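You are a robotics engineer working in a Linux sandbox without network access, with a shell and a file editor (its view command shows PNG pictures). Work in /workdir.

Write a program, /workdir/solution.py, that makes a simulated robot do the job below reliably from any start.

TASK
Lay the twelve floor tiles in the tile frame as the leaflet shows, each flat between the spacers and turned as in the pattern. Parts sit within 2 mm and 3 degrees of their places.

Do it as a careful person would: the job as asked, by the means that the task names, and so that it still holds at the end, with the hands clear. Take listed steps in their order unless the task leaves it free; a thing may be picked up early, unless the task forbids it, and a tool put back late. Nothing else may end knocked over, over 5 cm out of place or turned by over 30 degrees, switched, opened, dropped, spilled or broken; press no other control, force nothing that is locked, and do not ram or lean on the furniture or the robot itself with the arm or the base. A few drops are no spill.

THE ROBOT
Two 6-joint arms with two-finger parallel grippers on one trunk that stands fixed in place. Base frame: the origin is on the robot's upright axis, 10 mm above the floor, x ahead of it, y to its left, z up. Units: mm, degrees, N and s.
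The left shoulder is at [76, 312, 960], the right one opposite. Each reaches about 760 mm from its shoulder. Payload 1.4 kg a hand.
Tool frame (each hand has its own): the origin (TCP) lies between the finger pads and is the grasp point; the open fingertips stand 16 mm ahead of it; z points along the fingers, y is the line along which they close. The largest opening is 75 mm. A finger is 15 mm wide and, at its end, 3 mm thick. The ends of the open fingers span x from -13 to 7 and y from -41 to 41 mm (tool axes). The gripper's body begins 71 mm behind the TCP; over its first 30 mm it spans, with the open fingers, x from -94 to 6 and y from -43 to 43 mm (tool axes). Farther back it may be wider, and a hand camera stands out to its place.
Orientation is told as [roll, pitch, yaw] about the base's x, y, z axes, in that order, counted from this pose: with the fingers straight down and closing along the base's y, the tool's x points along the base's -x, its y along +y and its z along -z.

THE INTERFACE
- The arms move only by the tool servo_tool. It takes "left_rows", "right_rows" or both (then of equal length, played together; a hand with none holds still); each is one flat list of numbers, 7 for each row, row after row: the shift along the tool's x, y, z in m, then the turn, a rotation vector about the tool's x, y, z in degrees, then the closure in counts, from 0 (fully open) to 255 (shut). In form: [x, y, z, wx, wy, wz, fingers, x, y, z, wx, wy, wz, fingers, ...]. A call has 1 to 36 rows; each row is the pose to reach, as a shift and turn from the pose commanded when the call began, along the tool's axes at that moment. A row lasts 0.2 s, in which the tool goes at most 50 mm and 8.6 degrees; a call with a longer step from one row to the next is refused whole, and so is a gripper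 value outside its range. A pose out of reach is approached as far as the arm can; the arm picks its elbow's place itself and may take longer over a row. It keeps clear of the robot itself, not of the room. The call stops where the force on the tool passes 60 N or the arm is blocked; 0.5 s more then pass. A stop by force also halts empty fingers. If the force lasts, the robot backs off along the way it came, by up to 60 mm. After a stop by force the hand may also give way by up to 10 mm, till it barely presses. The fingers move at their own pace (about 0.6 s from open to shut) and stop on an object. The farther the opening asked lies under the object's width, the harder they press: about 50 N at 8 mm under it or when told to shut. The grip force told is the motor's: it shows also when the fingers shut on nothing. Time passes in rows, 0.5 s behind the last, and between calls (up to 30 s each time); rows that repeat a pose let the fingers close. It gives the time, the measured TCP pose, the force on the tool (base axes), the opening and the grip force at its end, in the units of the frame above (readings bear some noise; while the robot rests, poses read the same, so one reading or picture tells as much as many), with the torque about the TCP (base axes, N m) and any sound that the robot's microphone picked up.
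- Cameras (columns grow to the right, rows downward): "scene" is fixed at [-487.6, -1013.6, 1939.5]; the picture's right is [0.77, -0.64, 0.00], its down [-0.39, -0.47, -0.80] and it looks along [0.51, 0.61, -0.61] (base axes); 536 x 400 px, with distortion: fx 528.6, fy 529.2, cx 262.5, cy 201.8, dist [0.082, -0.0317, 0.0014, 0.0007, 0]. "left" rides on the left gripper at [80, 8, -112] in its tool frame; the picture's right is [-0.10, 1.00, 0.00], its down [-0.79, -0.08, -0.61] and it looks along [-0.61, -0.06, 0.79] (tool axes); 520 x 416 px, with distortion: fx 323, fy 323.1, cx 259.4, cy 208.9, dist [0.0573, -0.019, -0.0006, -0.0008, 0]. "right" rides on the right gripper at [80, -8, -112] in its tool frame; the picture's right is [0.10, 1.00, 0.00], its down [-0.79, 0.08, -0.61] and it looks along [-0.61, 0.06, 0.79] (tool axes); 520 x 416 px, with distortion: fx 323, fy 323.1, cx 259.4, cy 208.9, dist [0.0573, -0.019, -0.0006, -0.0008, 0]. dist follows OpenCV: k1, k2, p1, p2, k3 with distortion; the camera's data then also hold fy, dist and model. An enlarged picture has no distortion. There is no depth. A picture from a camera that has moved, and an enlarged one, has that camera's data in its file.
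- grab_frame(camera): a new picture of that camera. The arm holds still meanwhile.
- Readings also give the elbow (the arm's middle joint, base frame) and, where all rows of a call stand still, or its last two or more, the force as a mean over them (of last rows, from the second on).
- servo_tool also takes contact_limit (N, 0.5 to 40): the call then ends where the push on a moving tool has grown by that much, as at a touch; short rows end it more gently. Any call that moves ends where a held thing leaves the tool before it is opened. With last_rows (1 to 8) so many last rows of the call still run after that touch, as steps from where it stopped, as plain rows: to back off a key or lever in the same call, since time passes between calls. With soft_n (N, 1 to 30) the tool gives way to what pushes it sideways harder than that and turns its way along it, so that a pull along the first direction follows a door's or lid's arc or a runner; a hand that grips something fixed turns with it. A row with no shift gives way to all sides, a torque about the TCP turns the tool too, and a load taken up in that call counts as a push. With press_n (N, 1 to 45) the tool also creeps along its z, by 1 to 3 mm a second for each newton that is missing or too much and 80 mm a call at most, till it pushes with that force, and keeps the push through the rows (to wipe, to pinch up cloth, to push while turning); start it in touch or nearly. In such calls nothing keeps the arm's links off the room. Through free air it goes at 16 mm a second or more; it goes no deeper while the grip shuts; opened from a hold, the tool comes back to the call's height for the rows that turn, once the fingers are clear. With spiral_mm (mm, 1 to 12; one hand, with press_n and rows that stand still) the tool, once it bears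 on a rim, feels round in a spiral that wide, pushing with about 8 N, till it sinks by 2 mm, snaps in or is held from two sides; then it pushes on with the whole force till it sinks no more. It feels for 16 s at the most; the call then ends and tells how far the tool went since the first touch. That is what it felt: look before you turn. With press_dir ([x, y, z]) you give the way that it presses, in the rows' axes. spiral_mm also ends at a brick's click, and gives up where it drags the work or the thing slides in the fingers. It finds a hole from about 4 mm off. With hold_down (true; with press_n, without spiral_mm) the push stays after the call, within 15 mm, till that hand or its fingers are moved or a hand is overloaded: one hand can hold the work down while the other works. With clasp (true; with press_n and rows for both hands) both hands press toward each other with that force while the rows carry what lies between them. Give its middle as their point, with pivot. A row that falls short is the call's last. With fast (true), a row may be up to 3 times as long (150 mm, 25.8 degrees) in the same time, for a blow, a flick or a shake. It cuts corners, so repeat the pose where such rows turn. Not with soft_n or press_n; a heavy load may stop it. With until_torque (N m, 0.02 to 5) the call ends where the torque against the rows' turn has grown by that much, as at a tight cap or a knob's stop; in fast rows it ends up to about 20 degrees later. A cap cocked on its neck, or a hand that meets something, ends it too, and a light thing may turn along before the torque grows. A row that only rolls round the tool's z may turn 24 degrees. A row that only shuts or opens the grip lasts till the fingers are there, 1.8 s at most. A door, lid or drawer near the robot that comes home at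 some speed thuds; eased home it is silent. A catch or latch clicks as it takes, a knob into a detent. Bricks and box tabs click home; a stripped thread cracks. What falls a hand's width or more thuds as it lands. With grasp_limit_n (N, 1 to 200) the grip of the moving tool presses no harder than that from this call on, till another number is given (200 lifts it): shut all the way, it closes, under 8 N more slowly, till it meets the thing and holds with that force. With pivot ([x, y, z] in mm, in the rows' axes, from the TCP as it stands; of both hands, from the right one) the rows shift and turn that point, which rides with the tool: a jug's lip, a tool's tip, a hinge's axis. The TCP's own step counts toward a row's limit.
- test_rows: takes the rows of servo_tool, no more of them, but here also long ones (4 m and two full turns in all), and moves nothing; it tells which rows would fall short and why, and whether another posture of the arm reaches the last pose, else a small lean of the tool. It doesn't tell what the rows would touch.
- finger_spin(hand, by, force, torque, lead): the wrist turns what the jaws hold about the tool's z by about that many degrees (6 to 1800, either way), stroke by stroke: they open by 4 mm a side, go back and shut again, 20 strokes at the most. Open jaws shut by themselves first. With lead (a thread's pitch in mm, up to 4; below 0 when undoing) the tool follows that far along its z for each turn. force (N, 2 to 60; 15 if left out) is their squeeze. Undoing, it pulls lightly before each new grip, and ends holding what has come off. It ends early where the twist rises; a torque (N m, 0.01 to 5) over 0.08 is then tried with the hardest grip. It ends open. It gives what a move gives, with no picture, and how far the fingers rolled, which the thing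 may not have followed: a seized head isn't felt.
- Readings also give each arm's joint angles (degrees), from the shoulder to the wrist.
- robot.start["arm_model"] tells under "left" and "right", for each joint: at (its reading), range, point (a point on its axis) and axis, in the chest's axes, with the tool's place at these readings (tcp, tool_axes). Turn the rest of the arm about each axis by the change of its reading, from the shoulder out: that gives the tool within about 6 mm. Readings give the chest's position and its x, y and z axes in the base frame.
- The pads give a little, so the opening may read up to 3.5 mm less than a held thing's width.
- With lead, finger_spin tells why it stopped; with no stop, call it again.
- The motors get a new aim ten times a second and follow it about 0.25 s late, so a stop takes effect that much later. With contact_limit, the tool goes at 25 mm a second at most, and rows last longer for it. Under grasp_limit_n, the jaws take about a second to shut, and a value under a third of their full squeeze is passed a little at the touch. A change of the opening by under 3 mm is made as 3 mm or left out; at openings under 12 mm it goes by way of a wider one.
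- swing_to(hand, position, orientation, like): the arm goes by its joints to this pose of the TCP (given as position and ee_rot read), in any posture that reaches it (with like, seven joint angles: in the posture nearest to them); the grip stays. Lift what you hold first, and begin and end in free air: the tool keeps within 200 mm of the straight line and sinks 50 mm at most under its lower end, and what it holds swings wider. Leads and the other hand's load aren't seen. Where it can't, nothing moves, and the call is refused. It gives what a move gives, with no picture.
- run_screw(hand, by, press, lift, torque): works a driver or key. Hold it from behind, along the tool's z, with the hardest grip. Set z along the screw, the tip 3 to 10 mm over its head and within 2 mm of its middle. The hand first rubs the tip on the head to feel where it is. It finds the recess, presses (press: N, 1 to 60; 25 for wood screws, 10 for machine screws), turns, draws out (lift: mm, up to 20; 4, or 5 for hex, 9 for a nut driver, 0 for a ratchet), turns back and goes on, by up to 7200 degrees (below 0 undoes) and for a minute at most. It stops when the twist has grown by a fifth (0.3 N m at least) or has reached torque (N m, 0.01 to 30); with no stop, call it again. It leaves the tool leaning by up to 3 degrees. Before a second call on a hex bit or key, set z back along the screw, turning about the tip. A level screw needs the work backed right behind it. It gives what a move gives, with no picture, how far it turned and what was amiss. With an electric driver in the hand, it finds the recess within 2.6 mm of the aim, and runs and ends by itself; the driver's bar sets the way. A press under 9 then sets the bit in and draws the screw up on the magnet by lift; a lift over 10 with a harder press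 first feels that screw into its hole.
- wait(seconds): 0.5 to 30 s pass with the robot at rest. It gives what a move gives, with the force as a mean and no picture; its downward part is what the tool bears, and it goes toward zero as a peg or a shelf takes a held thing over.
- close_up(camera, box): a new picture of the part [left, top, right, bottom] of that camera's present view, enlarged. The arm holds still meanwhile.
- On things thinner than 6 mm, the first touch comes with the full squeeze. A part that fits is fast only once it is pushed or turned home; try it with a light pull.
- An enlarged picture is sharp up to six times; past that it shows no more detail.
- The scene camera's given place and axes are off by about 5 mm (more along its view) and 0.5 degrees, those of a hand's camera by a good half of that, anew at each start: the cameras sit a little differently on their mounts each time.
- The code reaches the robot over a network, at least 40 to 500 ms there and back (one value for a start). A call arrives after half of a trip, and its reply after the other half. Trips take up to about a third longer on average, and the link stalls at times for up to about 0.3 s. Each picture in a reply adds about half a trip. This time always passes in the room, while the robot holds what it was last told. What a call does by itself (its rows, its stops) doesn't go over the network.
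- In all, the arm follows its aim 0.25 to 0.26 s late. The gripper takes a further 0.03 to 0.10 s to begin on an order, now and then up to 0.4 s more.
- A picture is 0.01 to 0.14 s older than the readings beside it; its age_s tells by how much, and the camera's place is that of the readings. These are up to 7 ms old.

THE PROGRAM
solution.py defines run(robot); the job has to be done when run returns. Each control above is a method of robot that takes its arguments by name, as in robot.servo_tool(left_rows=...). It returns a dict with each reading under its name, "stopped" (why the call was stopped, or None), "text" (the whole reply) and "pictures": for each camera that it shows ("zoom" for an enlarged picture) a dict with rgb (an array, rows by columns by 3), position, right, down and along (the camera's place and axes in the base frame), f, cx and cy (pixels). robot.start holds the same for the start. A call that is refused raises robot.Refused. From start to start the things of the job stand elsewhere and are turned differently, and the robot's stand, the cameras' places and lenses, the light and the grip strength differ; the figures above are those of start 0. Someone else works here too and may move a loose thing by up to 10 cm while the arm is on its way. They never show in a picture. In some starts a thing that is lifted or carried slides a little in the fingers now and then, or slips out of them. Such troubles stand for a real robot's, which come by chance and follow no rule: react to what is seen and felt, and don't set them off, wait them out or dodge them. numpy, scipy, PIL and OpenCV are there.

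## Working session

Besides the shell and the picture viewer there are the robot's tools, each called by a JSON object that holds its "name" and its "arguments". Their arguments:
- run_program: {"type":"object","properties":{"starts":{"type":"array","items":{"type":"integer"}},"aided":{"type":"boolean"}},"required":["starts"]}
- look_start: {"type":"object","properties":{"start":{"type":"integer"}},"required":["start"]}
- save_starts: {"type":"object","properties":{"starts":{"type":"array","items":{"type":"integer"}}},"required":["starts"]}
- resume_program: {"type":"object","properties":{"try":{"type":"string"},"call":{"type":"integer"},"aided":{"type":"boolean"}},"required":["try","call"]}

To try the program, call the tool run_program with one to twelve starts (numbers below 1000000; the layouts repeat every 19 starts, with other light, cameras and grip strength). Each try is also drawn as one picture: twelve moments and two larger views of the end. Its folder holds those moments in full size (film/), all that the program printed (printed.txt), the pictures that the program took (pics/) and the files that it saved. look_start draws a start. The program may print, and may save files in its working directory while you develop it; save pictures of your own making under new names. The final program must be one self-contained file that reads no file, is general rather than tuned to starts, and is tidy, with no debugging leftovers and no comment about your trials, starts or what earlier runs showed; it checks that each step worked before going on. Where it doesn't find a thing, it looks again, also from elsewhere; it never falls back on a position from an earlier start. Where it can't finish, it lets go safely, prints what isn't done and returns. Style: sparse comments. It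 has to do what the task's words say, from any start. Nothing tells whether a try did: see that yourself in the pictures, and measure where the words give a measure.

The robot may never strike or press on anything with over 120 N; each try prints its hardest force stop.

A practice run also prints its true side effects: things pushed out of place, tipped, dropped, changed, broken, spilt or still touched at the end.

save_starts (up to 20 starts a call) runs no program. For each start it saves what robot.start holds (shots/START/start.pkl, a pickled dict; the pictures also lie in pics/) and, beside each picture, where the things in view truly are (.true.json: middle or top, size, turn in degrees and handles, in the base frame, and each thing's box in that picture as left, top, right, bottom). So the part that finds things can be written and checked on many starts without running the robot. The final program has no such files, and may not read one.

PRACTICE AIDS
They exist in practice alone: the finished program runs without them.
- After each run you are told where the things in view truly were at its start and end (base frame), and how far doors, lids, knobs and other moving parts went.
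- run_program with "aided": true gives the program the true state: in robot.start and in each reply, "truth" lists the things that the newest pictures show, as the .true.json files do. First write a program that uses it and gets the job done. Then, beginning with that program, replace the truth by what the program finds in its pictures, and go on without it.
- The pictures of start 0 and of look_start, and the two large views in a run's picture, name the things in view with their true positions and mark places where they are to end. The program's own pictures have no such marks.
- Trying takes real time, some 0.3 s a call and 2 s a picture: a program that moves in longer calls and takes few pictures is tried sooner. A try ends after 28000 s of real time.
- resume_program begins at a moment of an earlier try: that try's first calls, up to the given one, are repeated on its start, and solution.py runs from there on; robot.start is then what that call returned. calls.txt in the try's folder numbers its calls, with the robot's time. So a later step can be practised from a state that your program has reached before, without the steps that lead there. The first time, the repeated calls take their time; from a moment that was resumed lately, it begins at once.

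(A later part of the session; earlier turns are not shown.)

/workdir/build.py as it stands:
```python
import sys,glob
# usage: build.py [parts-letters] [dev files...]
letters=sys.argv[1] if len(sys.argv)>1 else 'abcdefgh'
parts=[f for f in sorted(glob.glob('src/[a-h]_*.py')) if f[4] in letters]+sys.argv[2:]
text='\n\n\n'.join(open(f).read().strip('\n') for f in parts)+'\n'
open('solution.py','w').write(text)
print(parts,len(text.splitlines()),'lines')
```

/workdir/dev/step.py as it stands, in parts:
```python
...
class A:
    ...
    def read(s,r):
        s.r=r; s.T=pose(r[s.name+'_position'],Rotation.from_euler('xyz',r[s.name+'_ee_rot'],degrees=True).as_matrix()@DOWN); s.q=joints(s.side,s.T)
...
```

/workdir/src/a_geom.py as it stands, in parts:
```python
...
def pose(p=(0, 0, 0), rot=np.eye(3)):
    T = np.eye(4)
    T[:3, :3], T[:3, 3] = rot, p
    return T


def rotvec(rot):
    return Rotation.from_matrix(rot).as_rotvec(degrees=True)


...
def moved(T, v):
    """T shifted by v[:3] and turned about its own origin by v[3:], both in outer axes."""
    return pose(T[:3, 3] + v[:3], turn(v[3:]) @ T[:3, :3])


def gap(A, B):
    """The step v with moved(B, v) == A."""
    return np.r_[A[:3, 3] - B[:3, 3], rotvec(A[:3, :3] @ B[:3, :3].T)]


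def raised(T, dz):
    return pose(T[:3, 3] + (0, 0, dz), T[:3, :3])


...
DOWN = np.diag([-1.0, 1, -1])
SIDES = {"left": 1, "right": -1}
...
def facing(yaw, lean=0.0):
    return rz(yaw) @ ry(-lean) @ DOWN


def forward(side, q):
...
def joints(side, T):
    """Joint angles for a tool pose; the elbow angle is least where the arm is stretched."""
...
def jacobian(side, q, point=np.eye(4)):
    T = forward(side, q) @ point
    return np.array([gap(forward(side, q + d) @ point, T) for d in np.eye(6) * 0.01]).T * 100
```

{"name": "run_program", "arguments": {"starts": [8]}}

```text
start 8: the program ran to its end; ended at 129 s after 110 calls; force stops 0; side effects: none; picture: runs/007_start8/film.png
truly, at the start (base frame, mm): tile frame middle [519.0, 44.0, 747.0], turned -95.0 degrees; red corner tile middle [522.0, -182.0, 756.0], turned 3.0 degrees; blue border tile middle [446.0, 398.0, 756.0], turned -89.0 degrees; blue border tile middle [529.0, -264.0, 756.0], turned -173.0 degrees; red corner tile middle [445.0, 480.0, 756.0], turned 0.0 degrees; blue border tile middle [447.0, 316.0, 756.0], turned -88.0 degrees; yellow centre tile middle [535.0, -345.0, 756.0], turned 3.0 degrees; yellow centre tile middle [528.0, 413.0, 756.0], turned 91.0 degrees; blue border tile middle [441.0, -188.0, 756.0], turned 97.0 degrees; red corner tile middle [454.0, -352.0, 756.0], turned -86.0 degrees; blue border tile middle [527.0, 481.0, 756.0], turned -178.0 degrees; blue border tile middle [447.0, -270.0, 756.0], turned 3.0 degrees; red corner tile middle [529.0, 317.0, 756.0], turned 1.0 degrees; first tile board middle [487.0, 399.0, 742.0], turned -89.0 degrees; second tile board middle [488.0, -267.0, 742.0], turned -85.0 degrees
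truly, at the end (base frame, mm): tile frame middle [519.0, 44.0, 747.0], turned -95.0 degrees; red corner tile middle [522.0, -182.0, 756.0], turned 3.0 degrees; blue border tile middle [446.0, 398.0, 756.0], turned -89.0 degrees; blue border tile middle [529.0, -264.0, 756.0], turned -173.0 degrees; red corner tile middle [445.0, 480.0, 756.0], turned 0.0 degrees; blue border tile middle [447.0, 316.0, 756.0], turned -88.0 degrees; yellow centre tile middle [535.0, -345.0, 756.0], turned 3.0 degrees; yellow centre tile middle [528.0, 413.0, 756.0], turned 91.0 degrees; blue border tile middle [441.0, -188.0, 756.0], turned 97.0 degrees; red corner tile middle [454.0, -352.0, 756.0], turned -86.0 degrees; blue border tile middle [527.0, 481.0, 756.0], turned -178.0 degrees; blue border tile middle [447.0, -270.0, 756.0], turned 3.0 degrees; red corner tile middle [529.0, 317.0, 756.0], turned 1.0 degrees; first tile board middle [487.0, 399.0, 742.0], turned -89.0 degrees; tile leaflet middle [797.0, 20.0, 869.0], turned -88.0 degrees; second tile board middle [488.0, -267.0, 742.0], turned -85.0 degrees
0.00 0.00 0.00 0.00] lag [-0.03 -0.02 -0.00  0.06 -0.49 -0.08] 
up5   t=110.2 daim [ 0.03  0.02  0.00 -0.06  0.49  1.58] dq [-0.05 -0.07  0.10 -0.03  0.11  0.84] lag [ 0.05  0.07 -0.10  0.03 -0.11  0.66] 
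+5    t=111.3 daim [0.00 0.00 0.00 0.00 0.00 0.05] dq [-0.02  0.00 -0.03  0.03  0.02  0.12] lag [ 0.07  0.07 -0.07  0.00 -0.12  0.59] 
+5    t=112.3 daim [0.00 0.00 0.00 0.00 0.00 0.05] dq [0.00 0.00 0.00 0.00 0.00 0.00] lag [ 0.07  0.07 -0.07  0.00 -0.12  0.64] 
+5    t=113.3 daim [0.00 0.00 0.00 0.00 0.00 0.05] dq [-0.03 -0.01  0.02 -0.01  0.00  0.03] lag [ 0.10  0.08 -0.09  0.01 -0.13  0.66] 
+5    t=114.3 daim [0.00 0.00 0.00 0.00 0.00 0.05] dq [ 0.00  0.07 -0.10  0.04 -0.04  0.49] lag [ 0.10  0.01  0.01 -0.03 -0.09  0.22] 
+5    t=115.3 daim [0.00 0.00 0.00 0.00 0.00 0.05] dq [ 0.01  0.01  0.00 -0.02  0.02  0.19] lag [ 0.09 -0.00  0.00 -0.01 -0.11  0.08] 
+5    t=116.4 daim [0.00 0.00 0.00 0.00 0.00 0.05] dq [ 0.01 -0.00  0.01 -0.00 -0.00 -0.01] lag [ 0.07  0.00 -0.01 -0.01 -0.11  0.14] 
++5   t=117.4 daim [0.00 0.00 0.00 0.00 0.00 0.15] dq [0.00 0.00 0.00 0.00 0.00 0.00] lag [ 0.07  0.00 -0.01 -0.01 -0.11  0.29] 
++5   t=118.4 daim [0.00 0.00 0.00 0.00 0.00 0.15] dq [ 0.05  0.01 -0.01  0.01  0.01  0.05] lag [ 0.03 -0.00  0.01 -0.01 -0.12  0.39] 
++5   t=119.4 daim [0.00 0.00 0.00 0.00 0.00 0.15] dq [-0.07  0.00 -0.01  0.00  0.01  0.07] lag [ 0.09 -0.01  0.01 -0.01 -0.13  0.47] 
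dn5   t=121.2 daim [-0.09  0.01 -0.01  0.01  0.13 -1.97] dq [ 0.09 -0.01  0.05 -0.04 -0.04 -1.08] lag [-0.09  0.01 -0.05  0.04  0.04 -0.42] 
-5    t=122.3 daim [ 0.00  0.00  0.00  0.00  0.00 -0.05] dq [ 0.02 -0.01  0.02 -0.01 -0.02 -0.12] lag [-0.11  0.03 -0.07  0.05  0.05 -0.35] 
-5    t=123.3 daim [ 0.00  0.00  0.00  0.00  0.00 -0.05] dq [0.00 0.00 0.00 0.00 0.00 0.00] lag [-0.11  0.03 -0.07  0.05  0.05 -0.40] 
-5    t=124.3 daim [ 0.00  0.00  0.00  0.00  0.00 -0.05] dq [0.00 0.00 0.00 0.00 0.00 0.00] lag [-0.11  0.03 -0.07  0.05  0.05 -0.45] 
-5    t=125.3 daim [ 0.00  0.00  0.00  0.00  0.00 -0.05] dq [0.00 0.00 0.00 0.00 0.00 0.00] lag [-0.11  0.03 -0.07  0.05  0.05 -0.50] 
-5    t=126.3 daim [ 0.00  0.00  0.00  0.00  0.00 -0.05] dq [-0.05  0.02 -0.03  0.01  0.01  0.05] lag [-0.05  0.01 -0.04  0.04  0.05 -0.60] 
-5    t=127.4 daim [ 0.00  0.00  0.00  0.00  0.00 -0.05] dq [0.00 0.00 0.00 0.00 0.00 0.00] lag [-0.05  0.01 -0.04  0.04  0.05 -0.65] 
hold  t=129.0 daim [0.00 0.00 0.00 0.00 0.00 0.00] dq [0.00 0.00 0.00 0.00 0.00 0.00] lag [-0.05  0.01 -0.04  0.04  0.05 -0.65]
```

```bash
cd /workdir; python3 - <<'EOF'
import pickle,numpy as np
np.set_printoptions(precision=2,suppress=True,linewidth=200,floatmode='fixed')
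L=pickle.load(open('runs/007_start8/log.pkl','rb'))
for j in range(6):
    print('joint',j)
    rows=[(t,a1[j]-a0[j],q1[j]-q0[j],a1[j]-q1[j]) for t,a0,q0,a1,q1,T in L[1+18*j:1+18*j+18]]
    print(' daim',np.array([r[1] for r in rows]));print(' dq  ',np.array([r[2] for r in rows]));print(' lag ',np.array([r[3] for r in rows]))
EOF
head -4 runs/007_start8/printed.txt
```

```text
joint 0
 daim [ 1.67  0.05  0.05  0.05  0.05  0.05  0.05  0.15  0.15  0.15 -1.89 -0.05 -0.05 -0.05 -0.05 -0.05 -0.05  0.00]
 dq   [ 1.16  0.00  0.02  0.10  0.04  0.00  0.00  0.01  0.32  0.11 -1.22 -0.01  0.01 -0.01  0.00  0.00 -0.13  0.00]
 lag  [ 0.29  0.34  0.37  0.32  0.33  0.38  0.43  0.57  0.41  0.44 -0.23 -0.27 -0.33 -0.37 -0.42 -0.47 -0.39 -0.39]
joint 1
 daim [ 2.64  0.05  0.05  0.05  0.05  0.05  0.05  0.15  0.15  0.15 -4.05 -0.05 -0.05 -0.05 -0.05 -0.05 -0.05  0.00]
 dq   [ 1.51  0.00  0.00  0.09  0.00  0.00 -0.01  0.28  0.23  0.00 -1.16  0.00  0.08  0.00  0.01 -0.01 -0.01  0.00]
 lag  [ 1.19  1.24  1.29  1.25  1.30  1.35  1.41  1.28  1.20  1.35 -1.54 -1.59 -1.72 -1.77 -1.83 -1.87 -1.91 -1.91]
joint 2
 daim [ 1.95  0.05  0.05  0.05  0.05  0.05  0.05  0.15  0.15  0.15 -2.64 -0.05 -0.05 -0.05 -0.05 -0.05 -0.05  0.00]
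 dq   [ 1.70  0.01  0.43  0.01 -0.08  0.00  0.00  0.01  0.41  0.01 -1.13 -0.22  0.00 -0.17 -0.12 -0.01  0.00  0.00]
 lag  [ 0.50  0.54  0.16  0.19  0.33  0.38  0.43  0.56  0.30  0.44 -1.07 -0.91 -0.96 -0.84 -0.77 -0.81 -0.86 -0.86]
joint 3
 daim [ 1.68  0.05  0.05  0.05  0.05  0.05  0.05  0.15  0.15  0.15 -2.22 -0.05 -0.05 -0.05 -0.05 -0.05 -0.05  0.00]
 dq   [ 0.65  0.42  0.00  0.01 -0.01 -0.01  0.00  0.56 -0.05  0.35 -0.76 -0.22  0.01  0.00 -0.34  0.00 -0.02  0.00]
 lag  [ 1.05  0.68  0.73  0.78  0.83  0.89  0.94  0.53  0.72  0.52 -0.94 -0.77 -0.83 -0.88 -0.59 -0.64 -0.67 -0.67]
joint 4
 daim [ 1.44  0.05  0.05  0.05  0.05  0.05  0.05  0.15  0.15  0.15 -2.15 -0.05 -0.05 -0.05 -0.05 -0.05 -0.05  0.00]
 dq   [ 0.70  0.00  0.40 -0.00 -0.01  0.01 -0.00  0.00  0.40  0.10 -0.70 -0.20  0.01 -0.01  0.00 -0.30 -0.10  0.00]
 lag  [ 0.80  0.85  0.50  0.55  0.61  0.65  0.70  0.85  0.60  0.65 -0.80 -0.64 -0.70 -0.74 -0.79 -0.55 -0.49 -0.49]
joint 5
 daim [ 1.58  0.05  0.05  0.05  0.05  0.05  0.05  0.15  0.15  0.15 -1.97 -0.05 -0.05 -0.05 -0.05 -0.05 -0.05  0.00]
 dq   [ 0.84  0.12  0.00  0.03  0.49  0.19 -0.01  0.00  0.05  0.07 -1.08 -0.12  0.00  0.00  0.00  0.05  0.00  0.00]
 lag  [ 0.66  0.59  0.64  0.66  0.22  0.08  0.14  0.29  0.39  0.47 -0.42 -0.35 -0.40 -0.45 -0.50 -0.60 -0.65 -0.65]
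swing 0.9 [ 0.07  0.05 -0.05  0.05 -0.09 -0.07] time_s: 0.9
left_position: [287.7, 423.5, 951.3]
left_ee_rot: [0.4, 0.7, 0.3]
left_force: [0.4, -0.3, 0.8]
```

```bash
cd /workdir; cat > src/b_arm.py <<'EOF'
LOWEST = np.array([-100.0, -35, 38, -88, -88, -118])
HIGHEST = np.array([100.0, 95, 160, 88, 88, 118])
DEAD_BAND = np.array([[-0.35, -1.7, -1.0, -0.7, -0.6, -0.45], [0.35, 1.3, 0.7, 0.7, 0.6, 0.45]])
STICK = np.array([0.25, 0.25, 0.35, 0.4, 0.35, 0.4])
SCATTER = np.array([0.05, 0.05, 0.08, 0.09, 0.08, 0.12])
JOINT_SETS = [list(c) for n in range(1, 7) for c in itertools.combinations(range(6), n)]
FULL_OPENING = 75.0


class Setback(Exception):
    """A step went wrong; the work goes on after a fresh look."""


class Arm:
    """Drives one arm joint by joint, leading each joint by its dead band."""

    def __init__(self, robot, name):
        self.robot, self.name, self.side = robot, name, SIDES[name]
        self.offsets = np.zeros(6)
        self.lead = DEAD_BAND.copy()
        self.closure = 0
        self.take(robot.start)
        self.aim = self.q
        self.mount = inv(self.reading) @ camera_pose(robot.start["pictures"][name])
        self.camera = self.mount
        self.synchronise()

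    def take(self, reply):
        self.reply = reply
        rot = Rotation.from_euler("xyz", reply[self.name + "_ee_rot"], degrees=True).as_matrix()
        self.reading = pose(reply[self.name + "_position"], rot @ DOWN)
        self.q = joints(self.side, self.reading)
        self.width = reply[self.name + "_width"]

    @property
    def tool(self):
        return forward(self.side, self.q + self.offsets)

    def solve(self, T):
        return joints(self.side, T) - self.offsets

    def margin(self, T):
        q = self.solve(T)
        return np.minimum(q - LOWEST, HIGHEST - q).min()

    def synchronise(self):
        """Makes the commanded pose known, by commanding the pose that is read."""
        self.aim = self.q
        try:
            self.take(self.robot.swing_to(
                hand=self.name, position=list(self.reply[self.name + "_position"]),
                orientation=list(self.reply[self.name + "_ee_rot"]),
                like=list(self.reply[self.name + "_joint angles"])))
        except self.robot.Refused:
            pass

    def play(self, path):
        for first in range(0, len(path), 22):
            part, base, rows = path[first:first + 22], inv(forward(self.side, self.aim)), []
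            for q in part:
                step = base @ forward(self.side, q)
                rows += [*(step[:3, 3] / 1000), *rotvec(step[:3, :3]), self.closure]
            try:
                reply = self.robot.servo_tool(**{self.name + "_rows": [float(v) for v in rows]})
            except self.robot.Refused as refusal:
                raise Setback(f"{self.name} arm: {refusal}")
            self.take(reply)
            self.aim = part[-1]
            if reply["stopped"] or "as far as the arm can" in reply["text"] or abs(self.aim - self.q).max() > 8:
                self.synchronise()
                raise Setback(f"{self.name} arm stopped: {reply['stopped'] or 'out of reach'}")

    def lead_for(self, way):
        return np.select([way < 0, way > 0], self.lead, self.lead.mean(0))

    def learn(self, start, way):
        went = (self.q - start) * way > 0.08
        for j in np.flatnonzero(went):
            k = int(way[j] > 0)
            miss = np.clip(self.aim[j] - self.q[j] - self.lead[k, j], -1, 1)
            self.lead[k, j] += miss * (0.7 if j < 3 else 0.4)
        self.lead = np.clip(self.lead, DEAD_BAND - 1.3, DEAD_BAND + 1.3)

    def go(self, *stations, pace=25):
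        """Straight runs of the TCP through the stations; the wrist turns by way of its joints."""
        start, line = self.q, [self.q]
        for T in stations:
            here, goal = line[-1], np.clip(self.solve(T), LOWEST, HIGHEST)
            a, b = (forward(self.side, q)[:3, 3] for q in (here, goal))
            n = int(max(norm(b - a) / pace, norm((goal - here)[[0, 5]], 1) / 5,
                        norm(gap(*(forward(self.side, q) for q in (here, goal)))[3:]) / 5)) + 2
            for s in np.arange(1, n + 1) / n:
                s -= 0.08 * np.sin(2 * np.pi * s)
                rot = forward(self.side, here + s * (goal - here))[:3, :3]
                line.append(np.clip(joints(self.side, pose(a + s * (b - a), rot)), LOWEST, HIGHEST))
        steps = np.diff(line, axis=0)
        way, path = np.zeros(6), []
        for q, step in zip(line[1:], steps):
            way = np.where(abs(step) > 0.02, np.sign(step), way)
            if not path:
                path.append(start + 0.8 * self.lead_for(way) + 0.2 * self.lead.mean(0))
            path.append(q + self.lead_for(way))
        self.play(path + path[-1:] * 2)
        self.learn(start, way * (steps[-2:].sum(0) * way > 0.2) * ((line[-1] - start) * way > 0.5))

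    def shift(self, change):
        """Turns the joints by small angles; a step too small to break free takes a run-up."""
        way, start = np.sign(change), self.q
        short = (way != 0) & (abs(change) < STICK)
        path = []
        if short.any():
            path = [start - short * way * STICK + self.lead_for(-way * short)] * 2
            start = start - short * way * STICK
        goal = self.q + change
        path += [start + s * (goal - start) + self.lead_for(way) for s in (0, 0.5, 1, 1)]
        self.play(path)
        self.learn(start, way)

    def settle(self, target, limits, point=np.eye(4), tries=8, slide=False):
        """Brings a point of the tool to the target, to within the limits (mm, degrees).

        With slide, the sideways error counts where the shoulder alone would lower the point to
        that many mm below the target.
        """
        for attempt in range(tries + 1):
            J = jacobian(self.side, self.q + self.offsets, point)
            error, weigh = gap(target, self.tool @ point), np.eye(6)
            if slide:
                weigh[:2, 2] = -J[:2, 1] / J[2, 1]
                error[:2] -= weigh[:2, 2] * slide
            error, J = weigh @ error / limits, weigh @ J / np.c_[limits]
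            worst = max(norm(error[:2]), abs(error[2]), norm(error[3:5]), abs(error[5]))
            if worst < 1 + 0.04 * attempt or attempt == tries:
                return worst
            options = []
            for chosen in JOINT_SETS:
                change = np.zeros(6)
                change[chosen] = np.linalg.lstsq(J[:, chosen], error, rcond=None)[0]
                left = norm(error - J @ change) ** 2 + norm(J[:, chosen] * SCATTER[chosen]) ** 2
                options.append((left, tuple(change)))
            self.shift(np.array(min(options)[1]))

    def grip(self, opening):
        self.closure = int(round(np.clip(3.42 * (FULL_OPENING - opening), 0, 255)))
        self.play([self.q + self.lead.mean(0)])
        self.play([self.aim])


def camera_pose(picture):
    u, _, v = np.linalg.svd(np.array([picture["right"], picture["down"], picture["along"]]).T)
    return pose(picture["position"], u @ v)
EOF
cat > dev/common.py <<'EOF'
import pickle, time
np.set_printoptions(precision=2,suppress=True,linewidth=200,floatmode='fixed')
LOG=[]
def snap(arm,box=(0,0,520,416),tag=''):
    p=arm.robot.close_up(camera=arm.name,box=list(box))['pictures']['zoom']
    LOG.append(dict(tag=tag,arm=arm.name,pic=dict(p),q=arm.q,reading=arm.reading,mount=arm.mount,width=arm.width,box=box))
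    return p
def save(): pickle.dump(LOG,open('log.pkl','wb'))
EOF
cat > dev/prec.py <<'EOF'
def run(robot):
    L=Arm(robot,'left'); rng=np.random.default_rng(0)
    for c in (0,40,80,120,160,200,240,255):
        L.closure=c; L.play([L.aim]); w=L.width; L.play([L.aim]*2); print('closure',c,w,L.width)
    L.closure=0
    n=[0]; play=L.play
    def counted(path): n[0]+=1; play(path)
    L.play=counted
    point=pose((0,0,28))
    for P,yaw,lean in (((450,400,830),20,0),((480,150,830),-100,0),((600,60,830),-20,30),((400,100,830),60,0),((560,300,830),0,20),((330,0,830),-30,0)):
        T=pose(P,facing(yaw,lean)); L.go(T); print('go',L.margin(T),gap(T,L.tool),L.lead.ravel())
        T=raised(T,-15); L.go(T,pace=5); print(' dn',gap(T,L.tool))
        for k in range(3):
            G=moved(T@point,rng.normal(size=6)*[1,1,.5,.3,.3,.5]); n[0]=0
            w=L.settle(G,np.array([.4,.4,1.2,1,1,.5]),point,tries=12); print('   settle',n[0],round(w,2),gap(G,L.tool@point))
        b=L.tool; L.shift(np.eye(6)[1]*.6); print('  shoulder',gap(L.tool,b),L.reply['time_s'])
        L.go(raised(T,30))
EOF
python3 build.py ab dev/common.py dev/prec.py
```

```text
['src/a_geom.py', 'src/b_arm.py', 'dev/common.py', 'dev/prec.py'] 294 lines
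```

{"name": "run_program", "arguments": {"starts": [8,3]}}

```text
start 8: the program ran to its end; ended at 256 s after 128 calls; force stops 0; side effects: none; picture: runs/008_start8/film.png
truly, at the start (base frame, mm): tile frame middle [519.0, 44.0, 747.0], turned -95.0 degrees; red corner tile middle [522.0, -182.0, 756.0], turned 3.0 degrees; blue border tile middle [446.0, 398.0, 756.0], turned -89.0 degrees; blue border tile middle [529.0, -264.0, 756.0], turned -173.0 degrees; red corner tile middle [445.0, 480.0, 756.0], turned 0.0 degrees; blue border tile middle [447.0, 316.0, 756.0], turned -88.0 degrees; yellow centre tile middle [535.0, -345.0, 756.0], turned 3.0 degrees; yellow centre tile middle [528.0, 413.0, 756.0], turned 91.0 degrees; blue border tile middle [441.0, -188.0, 756.0], turned 97.0 degrees; red corner tile middle [454.0, -352.0, 756.0], turned -86.0 degrees; blue border tile middle [527.0, 481.0, 756.0], turned -178.0 degrees; blue border tile middle [447.0, -270.0, 756.0], turned 3.0 degrees; red corner tile middle [529.0, 317.0, 756.0], turned 1.0 degrees; first tile board middle [487.0, 399.0, 742.0], turned -89.0 degrees; second tile board middle [488.0, -267.0, 742.0], turned -85.0 degrees
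truly, at the end (base frame, mm): tile frame middle [519.0, 44.0, 747.0], turned -95.0 degrees; red corner tile middle [522.0, -182.0, 756.0], turned 3.0 degrees; blue border tile middle [446.0, 398.0, 756.0], turned -89.0 degrees; blue border tile middle [529.0, -264.0, 756.0], turned -173.0 degrees; red corner tile middle [445.0, 480.0, 756.0], turned 0.0 degrees; blue border tile middle [447.0, 316.0, 756.0], turned -88.0 degrees; yellow centre tile middle [535.0, -345.0, 756.0], turned 3.0 degrees; yellow centre tile middle [528.0, 413.0, 756.0], turned 91.0 degrees; blue border tile middle [441.0, -188.0, 756.0], turned 97.0 degrees; red corner tile middle [454.0, -352.0, 756.0], turned -86.0 degrees; blue border tile middle [527.0, 481.0, 756.0], turned -178.0 degrees; blue border tile middle [447.0, -270.0, 756.0], turned 3.0 degrees; red corner tile middle [529.0, 317.0, 756.0], turned 1.0 degrees; second tile board middle [488.0, -267.0, 742.0], turned -85.0 degrees; first tile board middle [487.0, 399.0, 742.0], turned -89.0 degrees
.0
closure 80 51.0 51.0
closure 120 39.9 39.9
closure 160 27.9 27.9
closure 200 16.0 16.0
closure 240 4.0 4.0
closure 255 0.0 0.0
go 29.502518623286946 [ 0.40 -0.90  1.40  0.14 -0.38  0.10] [-0.44 -1.70 -0.69 -0.70 -0.60 -0.45  0.35  0.96  0.70  0.70  0.60  0.54]
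 dn [-1.20 -0.90 -0.90 -0.10  0.28  0.20]
   settle 4 0.77 [-0.15 -0.27  0.92  0.16 -0.22 -0.02]
   settle 1 0.95 [ 0.30 -0.24 -0.35 -0.35  0.04  0.22]
   settle 5 0.69 [-0.12  0.16 -0.13  0.36 -0.59 -0.06]
  shoulder [-0.90 -0.40 -2.40 -0.04  0.41 -0.10] 47.7
go 27.822169782502172 [ 2.10  1.60  2.80  0.16 -0.84  0.00] [-0.36 -1.40 -0.60 -0.58 -0.70 -0.41  0.35  1.10  0.82  0.65  0.60  0.60]
 dn [ 0.80 -2.00  0.60 -0.13 -0.18 -0.10]
   settle 5 1.04 [-0.20  0.36  0.34  0.25  0.03 -0.12]
   settle 4 0.56 [ 0.21 -0.09  0.23 -0.24  0.06  0.21]
   settle 1 0.43 [-0.04  0.08  0.52  0.34 -0.07 -0.02]
  shoulder [-1.40  1.40 -5.00  0.30  0.56 -0.00] 80.9
go 5.266130329750901 [ 1.50 -1.10  0.40 -0.45 -0.47  0.15] [-0.36 -1.53 -0.18 -1.02 -0.56 -0.42  0.35  1.12  0.60  0.52  0.61  0.55]
 dn [-1.90  2.60 -6.90  0.48  0.57 -0.05]
   settle 4 0.46 [ 0.08 -0.13 -0.06  0.43 -0.16 -0.09]
   settle 7 1.25 [ 0.46  0.19 -0.82 -0.74  0.45  0.03]
   settle 3 0.91 [ 0.25  0.27  0.25 -0.71 -0.20 -0.12]
  shoulder [-2.00  0.90 -7.90  0.27  0.75 -0.10] 118.6
go 33.904687811181944 [-1.70  0.40 -4.90  0.31  0.74  0.10] [-0.36 -1.62 -0.25 -1.04 -0.56 -0.52  0.43  1.12  0.64  0.31  0.62  0.53]
 dn [-3.30  0.70 -1.20  0.13  0.62 -0.20]
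   settle 5 0.84 [ 0.15  0.01  0.51  0.04 -0.84 -0.03]
   settle 6 1.06 [ 0.17 -0.31  1.27  0.18 -0.32 -0.13]
   settle 3 0.57 [ 0.17  0.10 -0.68 -0.30  0.04  0.04]
  shoulder [-1.40  0.10 -1.90  0.15  0.26 -0.00] 157.2
go 33.12222318266102 [ 0.30 -2.90  1.70 -0.09  0.10 -0.13] [-0.36 -1.23 -1.32 -0.52 -0.58 -0.55  0.29  1.38  0.84  0.69  0.61  0.43]
 dn [ 1.90  0.50  0.20 -0.00 -0.20  0.10]
   settle 3 1.0 [ 0.32 -0.24  0.14  0.16  0.21 -0.03]
   settle 8 1.05 [-0.34  0.24  0.06 -0.56  0.09  0.12]
   settle 7 1.26 [-0.48 -0.17 -0.31  0.30 -0.22 -0.09]
  shoulder [-1.90  0.10 -5.60 -0.01  0.70  0.00] 205.6
go 29.639945915189998 [ 2.60 -0.20  1.90 -0.37 -0.25  0.10] [-0.18 -1.60 -0.78 -0.47 -0.44 -0.40  0.29  1.28  0.51  0.52  0.55  0.30]
 dn [ 0.40 -0.20  0.30  0.04 -0.14 -0.10]
   settle 7 1.1 [ 0.03  0.44 -0.42 -0.71  0.23  0.02]
   settle 8 0.67 [ 0.05  0.27  0.33 -0.52 -0.02  0.30]
   settle 4 0.89 [-0.16  0.23 -1.06 -0.38 -0.22 -0.19]
  shoulder [-1.20  1.20 -4.40  0.47  0.42 -0.00] 254.1

start 3: the program ran to its end; ended at 248 s after 136 calls; force stops 0; side effects: none; picture: runs/008_start3/film.png
truly, at the start (base frame, mm): tile frame middle [530.0, 36.0, 758.0], turned -77.0 degrees; red corner tile middle [534.0, -228.0, 768.0], turned -6.0 degrees; blue border tile middle [464.0, 356.0, 768.0], turned -90.0 degrees; blue border tile middle [527.0, -310.0, 768.0], turned 178.0 degrees; red corner tile middle [463.0, 438.0, 768.0], turned -1.0 degrees; blue border tile middle [465.0, 274.0, 768.0], turned -89.0 degrees; yellow centre tile middle [521.0, -392.0, 768.0], turned -6.0 degrees; yellow centre tile middle [546.0, 357.0, 768.0], turned 0.0 degrees; blue border tile middle [452.0, -222.0, 768.0], turned 88.0 degrees; red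 corner tile middle [439.0, -385.0, 768.0], turned -95.0 degrees; blue border tile middle [545.0, 439.0, 768.0], turned -179.0 degrees; blue border tile middle [446.0, -303.0, 768.0], turned -6.0 degrees; red corner tile middle [547.0, 275.0, 768.0], turned 0.0 degrees; first tile board middle [505.0, 357.0, 754.0], turned -90.0 degrees; second tile board middle [486.0, -307.0, 754.0], turned -94.0 degrees; green plug middle [508.0, 725.0, 766.0], turned 41.0 degrees
truly, at the end (base frame, mm): tile frame middle [530.0, 36.0, 758.0], turned -77.0 degrees; red corner tile middle [534.0, -228.0, 768.0], turned -6.0 degrees; blue border tile middle [464.0, 356.0, 768.0], turned -90.0 degrees; red corner tile middle [463.0, 438.0, 768.0], turned -1.0 degrees; blue border tile middle [465.0, 274.0, 768.0], turned -89.0 degrees; yellow centre tile middle [521.0, -392.0, 768.0], turned -6.0 degrees; yellow centre tile middle [546.0, 357.0, 768.0], turned 0.0 degrees; blue border tile middle [452.0, -222.0, 768.0], turned 88.0 degrees; red corner tile middle [439.0, -385.0, 768.0], turned -95.0 degrees; blue border tile middle [545.0, 439.0, 768.0], turned -179.0 degrees; blue border tile middle [446.0, -303.0, 768.0], turned -6.0 degrees; red corner tile middle [547.0, 275.0, 768.0], turned 0.0 degrees; second tile board middle [486.0, -307.0, 754.0], turned -94.0 degrees; first tile board middle [505.0, 357.0, 754.0], turned -90.0 degrees
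3.0
closure 80 51.1 51.1
closure 120 40.0 40.0
closure 160 28.1 28.1
closure 200 15.8 15.8
closure 240 4.0 4.0
closure 255 0.0 0.0
go 29.502518623286946 [-0.10  2.20  0.80  0.00  0.00  0.10] [-0.15 -1.70 -1.19 -0.70 -0.60 -0.45  0.35  1.33  0.70  0.70  0.60  0.38]
 dn [-0.70 -0.50 -0.20  0.00  0.00 -0.20]
   settle 1 0.83 [ 0.32  0.10 -0.58  0.10 -0.35 -0.02]
   settle 6 0.62 [ 0.00  0.05  0.75 -0.38 -0.19  0.02]
   settle 5 0.86 [ 0.01 -0.15  0.37 -0.08 -0.86 -0.16]
  shoulder [-1.10 -0.20 -2.70 -0.14  0.38  0.00] 44.4
go 27.822169782502172 [ 3.10 -0.10  2.40  0.23 -0.45  0.10] [-0.14 -1.84 -1.19 -0.66 -0.70 -0.74  0.35  1.35  0.94  0.42  0.57  0.38]
 dn [ 1.50 -0.80  1.80 -0.05 -0.30 -0.10]
   settle 7 1.28 [-0.04 -0.50  1.54  0.33 -0.08 -0.32]
   settle 1 0.69 [ 0.11 -0.21  0.83  0.33 -0.14  0.11]
   settle 8 1.23 [-0.47 -0.07 -1.48  0.65 -0.02 -0.22]
  shoulder [-1.10  0.30 -2.80  0.17  0.38 -0.00] 85.7
go 5.266130329750901 [ 0.40 -0.20  0.20 -0.16  0.06 -0.00] [-0.35 -1.52 -1.21 -0.51 -0.63 -0.67  0.35  1.66  0.70  0.53  0.60  0.54]
 dn [ 2.10  1.10  1.70 -0.14 -0.38  0.30]
   settle 2 0.9 [ 0.30  0.20  0.62  0.17 -0.38  0.11]
   settle 9 1.17 [ 0.25  0.23  0.73 -0.91  0.72  0.08]
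   settle 7 0.69 [-0.14 -0.12  0.83 -0.54  0.27  0.08]
  shoulder [-0.40  0.10 -0.40  0.03  0.09  0.00] 127.9
go 33.904687811181944 [ 3.00 -1.00  1.10 -0.18 -0.71  0.00] [-0.35 -1.43 -1.55 -0.81 -0.68 -0.61  0.41  1.14  0.54  0.87  0.57  0.62]
 dn [-1.50  0.20 -0.30 -0.04  0.14  0.00]
   settle 2 1.0 [-0.35 -0.19 -0.89  0.04 -0.84 -0.23]
   settle 3 0.43 [-0.15  0.06 -0.43  0.32 -0.29 -0.03]
   settle 6 1.18 [ 0.02  0.17  1.42 -0.36 -0.27  0.14]
  shoulder [-1.60 -0.50 -2.10  0.11  0.40 -0.10] 158.2
go 33.12222318266102 [-0.10 -1.10 -1.80 -0.09  0.20 -0.23] [-0.35 -1.33 -1.24 -0.64 -0.79 -0.77  0.39  1.41  0.79  0.72  0.67  0.61]
 dn [ 1.00  2.60  1.20 -0.00 -0.10  0.50]
   settle 4 0.73 [-0.13  0.19 -0.87 -0.21  0.30  0.04]
   settle 8 1.17 [ 0.05  0.46 -0.44 -0.94  0.10  0.08]
   settle 5 1.08 [ 0.42  0.10  0.02  0.02 -0.43 -0.09]
  shoulder [-2.10  0.40 -5.50 -0.01  0.70 -0.00] 201.2
go 29.639945915189998 [-0.10  0.60 -0.50 -0.10 -0.17  0.10] [-0.33 -1.39 -1.18 -0.85 -0.58 -0.67  0.39  1.27  0.54  0.57  0.58  0.58]
 dn [-1.30  1.20  0.60  0.09 -0.05  0.00]
   settle 7 0.8 [-0.28 -0.15 -0.22 -0.69 -0.35 -0.18]
   settle 9 0.86 [ 0.32  0.08  1.03 -0.49 -0.38  0.20]
   settle 3 1.03 [-0.15  0.38  0.03 -0.06 -0.86 -0.09]
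  shoulder [-1.10  0.50 -2.30  0.32  0.16 -0.10] 246.2
```

```bash
cd /workdir; cat > dev/ripple.py <<'EOF'
def run(robot):
    L=Arm(robot,'left')
    L.go(pose((470,250,900),facing(-20,5)))
    out=[]; base=L.q.copy(); way=np.array([1,1,-1,1,1,1.])
    for rep,(step,hold) in enumerate(((.25,0),(.25,0),(1,1))):
        for s in (1,-1):
            L.play([L.q+L.lead_for(way*s)])
            for k in range(int(7/step)):
                L.play([L.aim+s*way*step]*(1+hold)); out.append((rep,s,L.aim.copy(),L.q.copy()))
    pickle.dump(out,open('log.pkl','wb'))
EOF
python3 build.py ab dev/common.py dev/ripple.py
```

```text
['src/a_geom.py', 'src/b_arm.py', 'dev/common.py', 'dev/ripple.py'] 287 lines
```

{"name": "run_program", "arguments": {"starts": [8]}}

```text
start 8: the program ran to its end; ended at 144 s after 134 calls; force stops 0; side effects: none; picture: runs/009_start8/film.png
truly, at the start (base frame, mm): tile frame middle [519.0, 44.0, 747.0], turned -95.0 degrees; red corner tile middle [522.0, -182.0, 756.0], turned 3.0 degrees; blue border tile middle [446.0, 398.0, 756.0], turned -89.0 degrees; blue border tile middle [529.0, -264.0, 756.0], turned -173.0 degrees; red corner tile middle [445.0, 480.0, 756.0], turned 0.0 degrees; blue border tile middle [447.0, 316.0, 756.0], turned -88.0 degrees; yellow centre tile middle [535.0, -345.0, 756.0], turned 3.0 degrees; yellow centre tile middle [528.0, 413.0, 756.0], turned 91.0 degrees; blue border tile middle [441.0, -188.0, 756.0], turned 97.0 degrees; red corner tile middle [454.0, -352.0, 756.0], turned -86.0 degrees; blue border tile middle [527.0, 481.0, 756.0], turned -178.0 degrees; blue border tile middle [447.0, -270.0, 756.0], turned 3.0 degrees; red corner tile middle [529.0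, 317.0, 756.0], turned 1.0 degrees; first tile board middle [487.0, 399.0, 742.0], turned -89.0 degrees; second tile board middle [488.0, -267.0, 742.0], turned -85.0 degrees
truly, at the end (base frame, mm): tile frame middle [519.0, 44.0, 747.0], turned -95.0 degrees; red corner tile middle [522.0, -182.0, 756.0], turned 3.0 degrees; blue border tile middle [446.0, 398.0, 756.0], turned -89.0 degrees; blue border tile middle [529.0, -264.0, 756.0], turned -173.0 degrees; red corner tile middle [445.0, 480.0, 756.0], turned 0.0 degrees; blue border tile middle [447.0, 316.0, 756.0], turned -88.0 degrees; yellow centre tile middle [535.0, -345.0, 756.0], turned 3.0 degrees; yellow centre tile middle [528.0, 413.0, 756.0], turned 91.0 degrees; blue border tile middle [441.0, -188.0, 756.0], turned 97.0 degrees; red corner tile middle [454.0, -352.0, 756.0], turned -86.0 degrees; blue border tile middle [527.0, 481.0, 756.0], turned -178.0 degrees; blue border tile middle [447.0, -270.0, 756.0], turned 3.0 degrees; red corner tile middle [529.0, 317.0, 756.0], turned 1.0 degrees; first tile board middle [487.0, 399.0, 742.0], turned -89.0 degrees; tile leaflet middle [797.0, 20.0, 869.0], turned -88.0 degrees; second tile board middle [488.0, -267.0, 742.0], turned -85.0 degrees
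```

```bash
cd /workdir; python3 - <<'EOF'
import pickle,numpy as np,glob
f=sorted(glob.glob('runs/*/log.pkl'))[-1]; O=pickle.load(open(f,'rb'))
try:
    import matplotlib; matplotlib.use('Agg'); import matplotlib.pyplot as plt
    fig,ax=plt.subplots(3,2,figsize=(14,10))
    for j,a in enumerate(ax.ravel()):
        for rep in range(3):
            A=np.array([(o[3][j],o[2][j]-o[3][j]) for o in O if o[0]==rep]); a.plot(*A.T,'.-',lw=.5)
        a.set_title(str(j)); a.grid()
    plt.tight_layout(); plt.savefig('v/tmp.png',dpi=80)
except ImportError:
    import cv2
    im=np.full((900,1400,3),255,np.uint8)
    for j in range(6):
        q0=min(o[3][j] for o in O)
        ox,oy=(j%2)*700+20,(j//2)*300+150
        for y in (-2,-1,0,1,2): cv2.line(im,(ox,oy-y*65),(ox+660,oy-y*65),(200,200,200))
        for x in range(8): cv2.line(im,(ox+x*85,oy-130),(ox+x*85,oy+130),(200,200,200))
        for rep,c in enumerate(((255,0,0),(0,160,0),(0,0,255))):
            P=np.array([(ox+(o[3][j]-q0)*85,oy-(o[2][j]-o[3][j])*65) for o in O if o[0]==rep]).astype(np.int32)
            cv2.polylines(im,[P],False,c)
            for p in P: cv2.circle(im,tuple(map(int,p)),2,c,-1)
    cv2.imwrite('v/tmp.png',im)
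EOF
```

```text
(no output)
```

View /workdir/v/tmp.png

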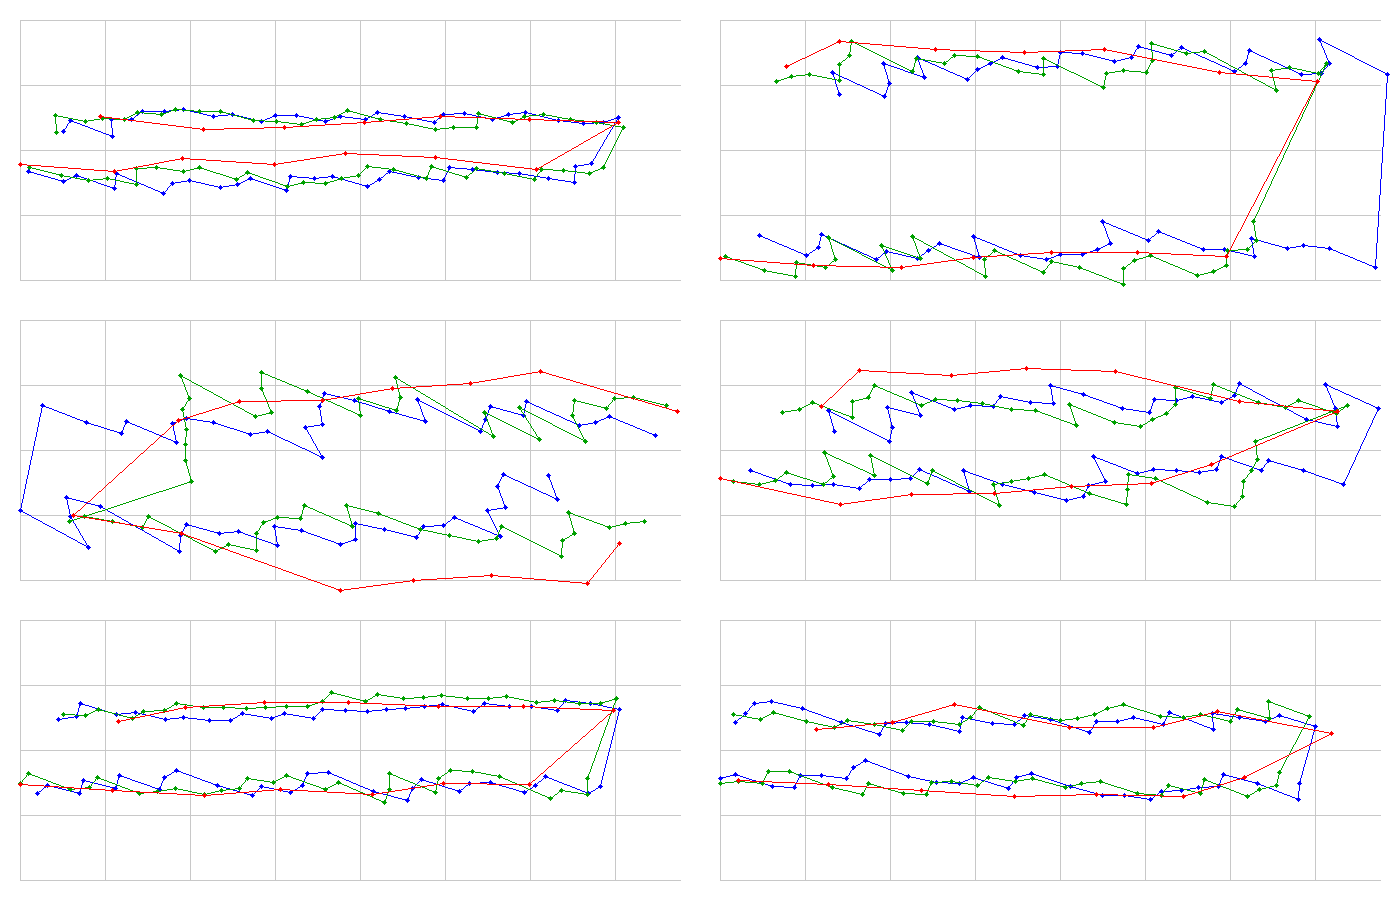

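```bash
cd /workdir; python3 - <<'EOF'
s=open('src/b_arm.py').read()
s=s.replace("SCATTER = np.array([0.05, 0.05, 0.08, 0.09, 0.08, 0.12])","SCATTER = np.array([0.05, 0.08, 0.16, 0.09, 0.06, 0.08])")
s=s.replace("DEAD_BAND = np.array([[-0.35, -1.7, -1.0, -0.7, -0.6, -0.45], [0.35, 1.3, 0.7, 0.7, 0.6, 0.45]])","DEAD_BAND = np.array([[-0.35, -1.6, -1.1, -0.7, -0.6, -0.5], [0.4, 1.3, 0.7, 0.7, 0.6, 0.5]])")
s=s.replace('''    def learn(self, start, way):
        went = (self.q - start) * way > 0.08
        for j in np.flatnonzero(went):
            k = int(way[j] > 0)
            miss = np.clip(self.aim[j] - self.q[j] - self.lead[k, j], -1, 1)
            self.lead[k, j] += miss * (0.7 if j < 3 else 0.4)
        self.lead = np.clip(self.lead, DEAD_BAND - 1.3, DEAD_BAND + 1.3)
''','''    def finish(self, path, goal, way):
        """Plays the path, lets the joints rest in mid band, and learns from those that were led."""
        self.play(path + [goal + self.lead.mean(0)])
        for j in np.flatnonzero(way):
            self.lead[int(way[j] > 0), j] += 0.4 * np.clip(goal[j] - self.q[j], -0.5, 0.5)
        self.lead = np.clip(self.lead, DEAD_BAND - 1, DEAD_BAND + 1)
''')
s=s.replace('''        self.play(path + path[-1:] * 2)
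        self.learn(start, way * (steps[-2:].sum(0) * way > 0.2) * ((line[-1] - start) * way > 0.5))
''','''        self.finish(path + path[-1:] * 3, line[-1], way * (steps[-4:].sum(0) * way > 0.5))
''')
s=s.replace('''for s in (0, 0.5, 1, 1)]
        self.play(path)
        self.learn(start, way)
''','''for s in (0, 0.5, 1, 1, 1, 1)]
        self.finish(path, goal, way)
''')
s=s.replace("3.42 * (FULL","3.4 * (FULL")
open('src/b_arm.py','w').write(s)
EOF
cat > dev/survey.py <<'EOF'
def run(robot):
  try:
    arms=[Arm(robot,n) for n in SIDES]
    for a,lanes in zip(arms,((480,190),(-350,-90))):
        for k,y in enumerate(lanes):
            for x in ((320,470),(470,320))[k]:
                a.go(pose((x,y,950),facing(0,0))); snap(a,tag='survey')
        a.go(pose((300,40*a.side,900),facing(-20*a.side,0))); snap(a,tag='survey')
        a.go(pose((270,200*a.side,900),facing(0,-8)))
        for w in (75,49,20):
            a.grip(w); snap(a,(130,110,390,318),tag='finger')
        a.grip(75)
        a.go(pose((280,450*a.side,960),facing(0,0)))
  finally: save()
EOF
python3 build.py ab dev/common.py dev/survey.py
```

```text
['src/a_geom.py', 'src/b_arm.py', 'dev/common.py', 'dev/survey.py'] 288 lines
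```

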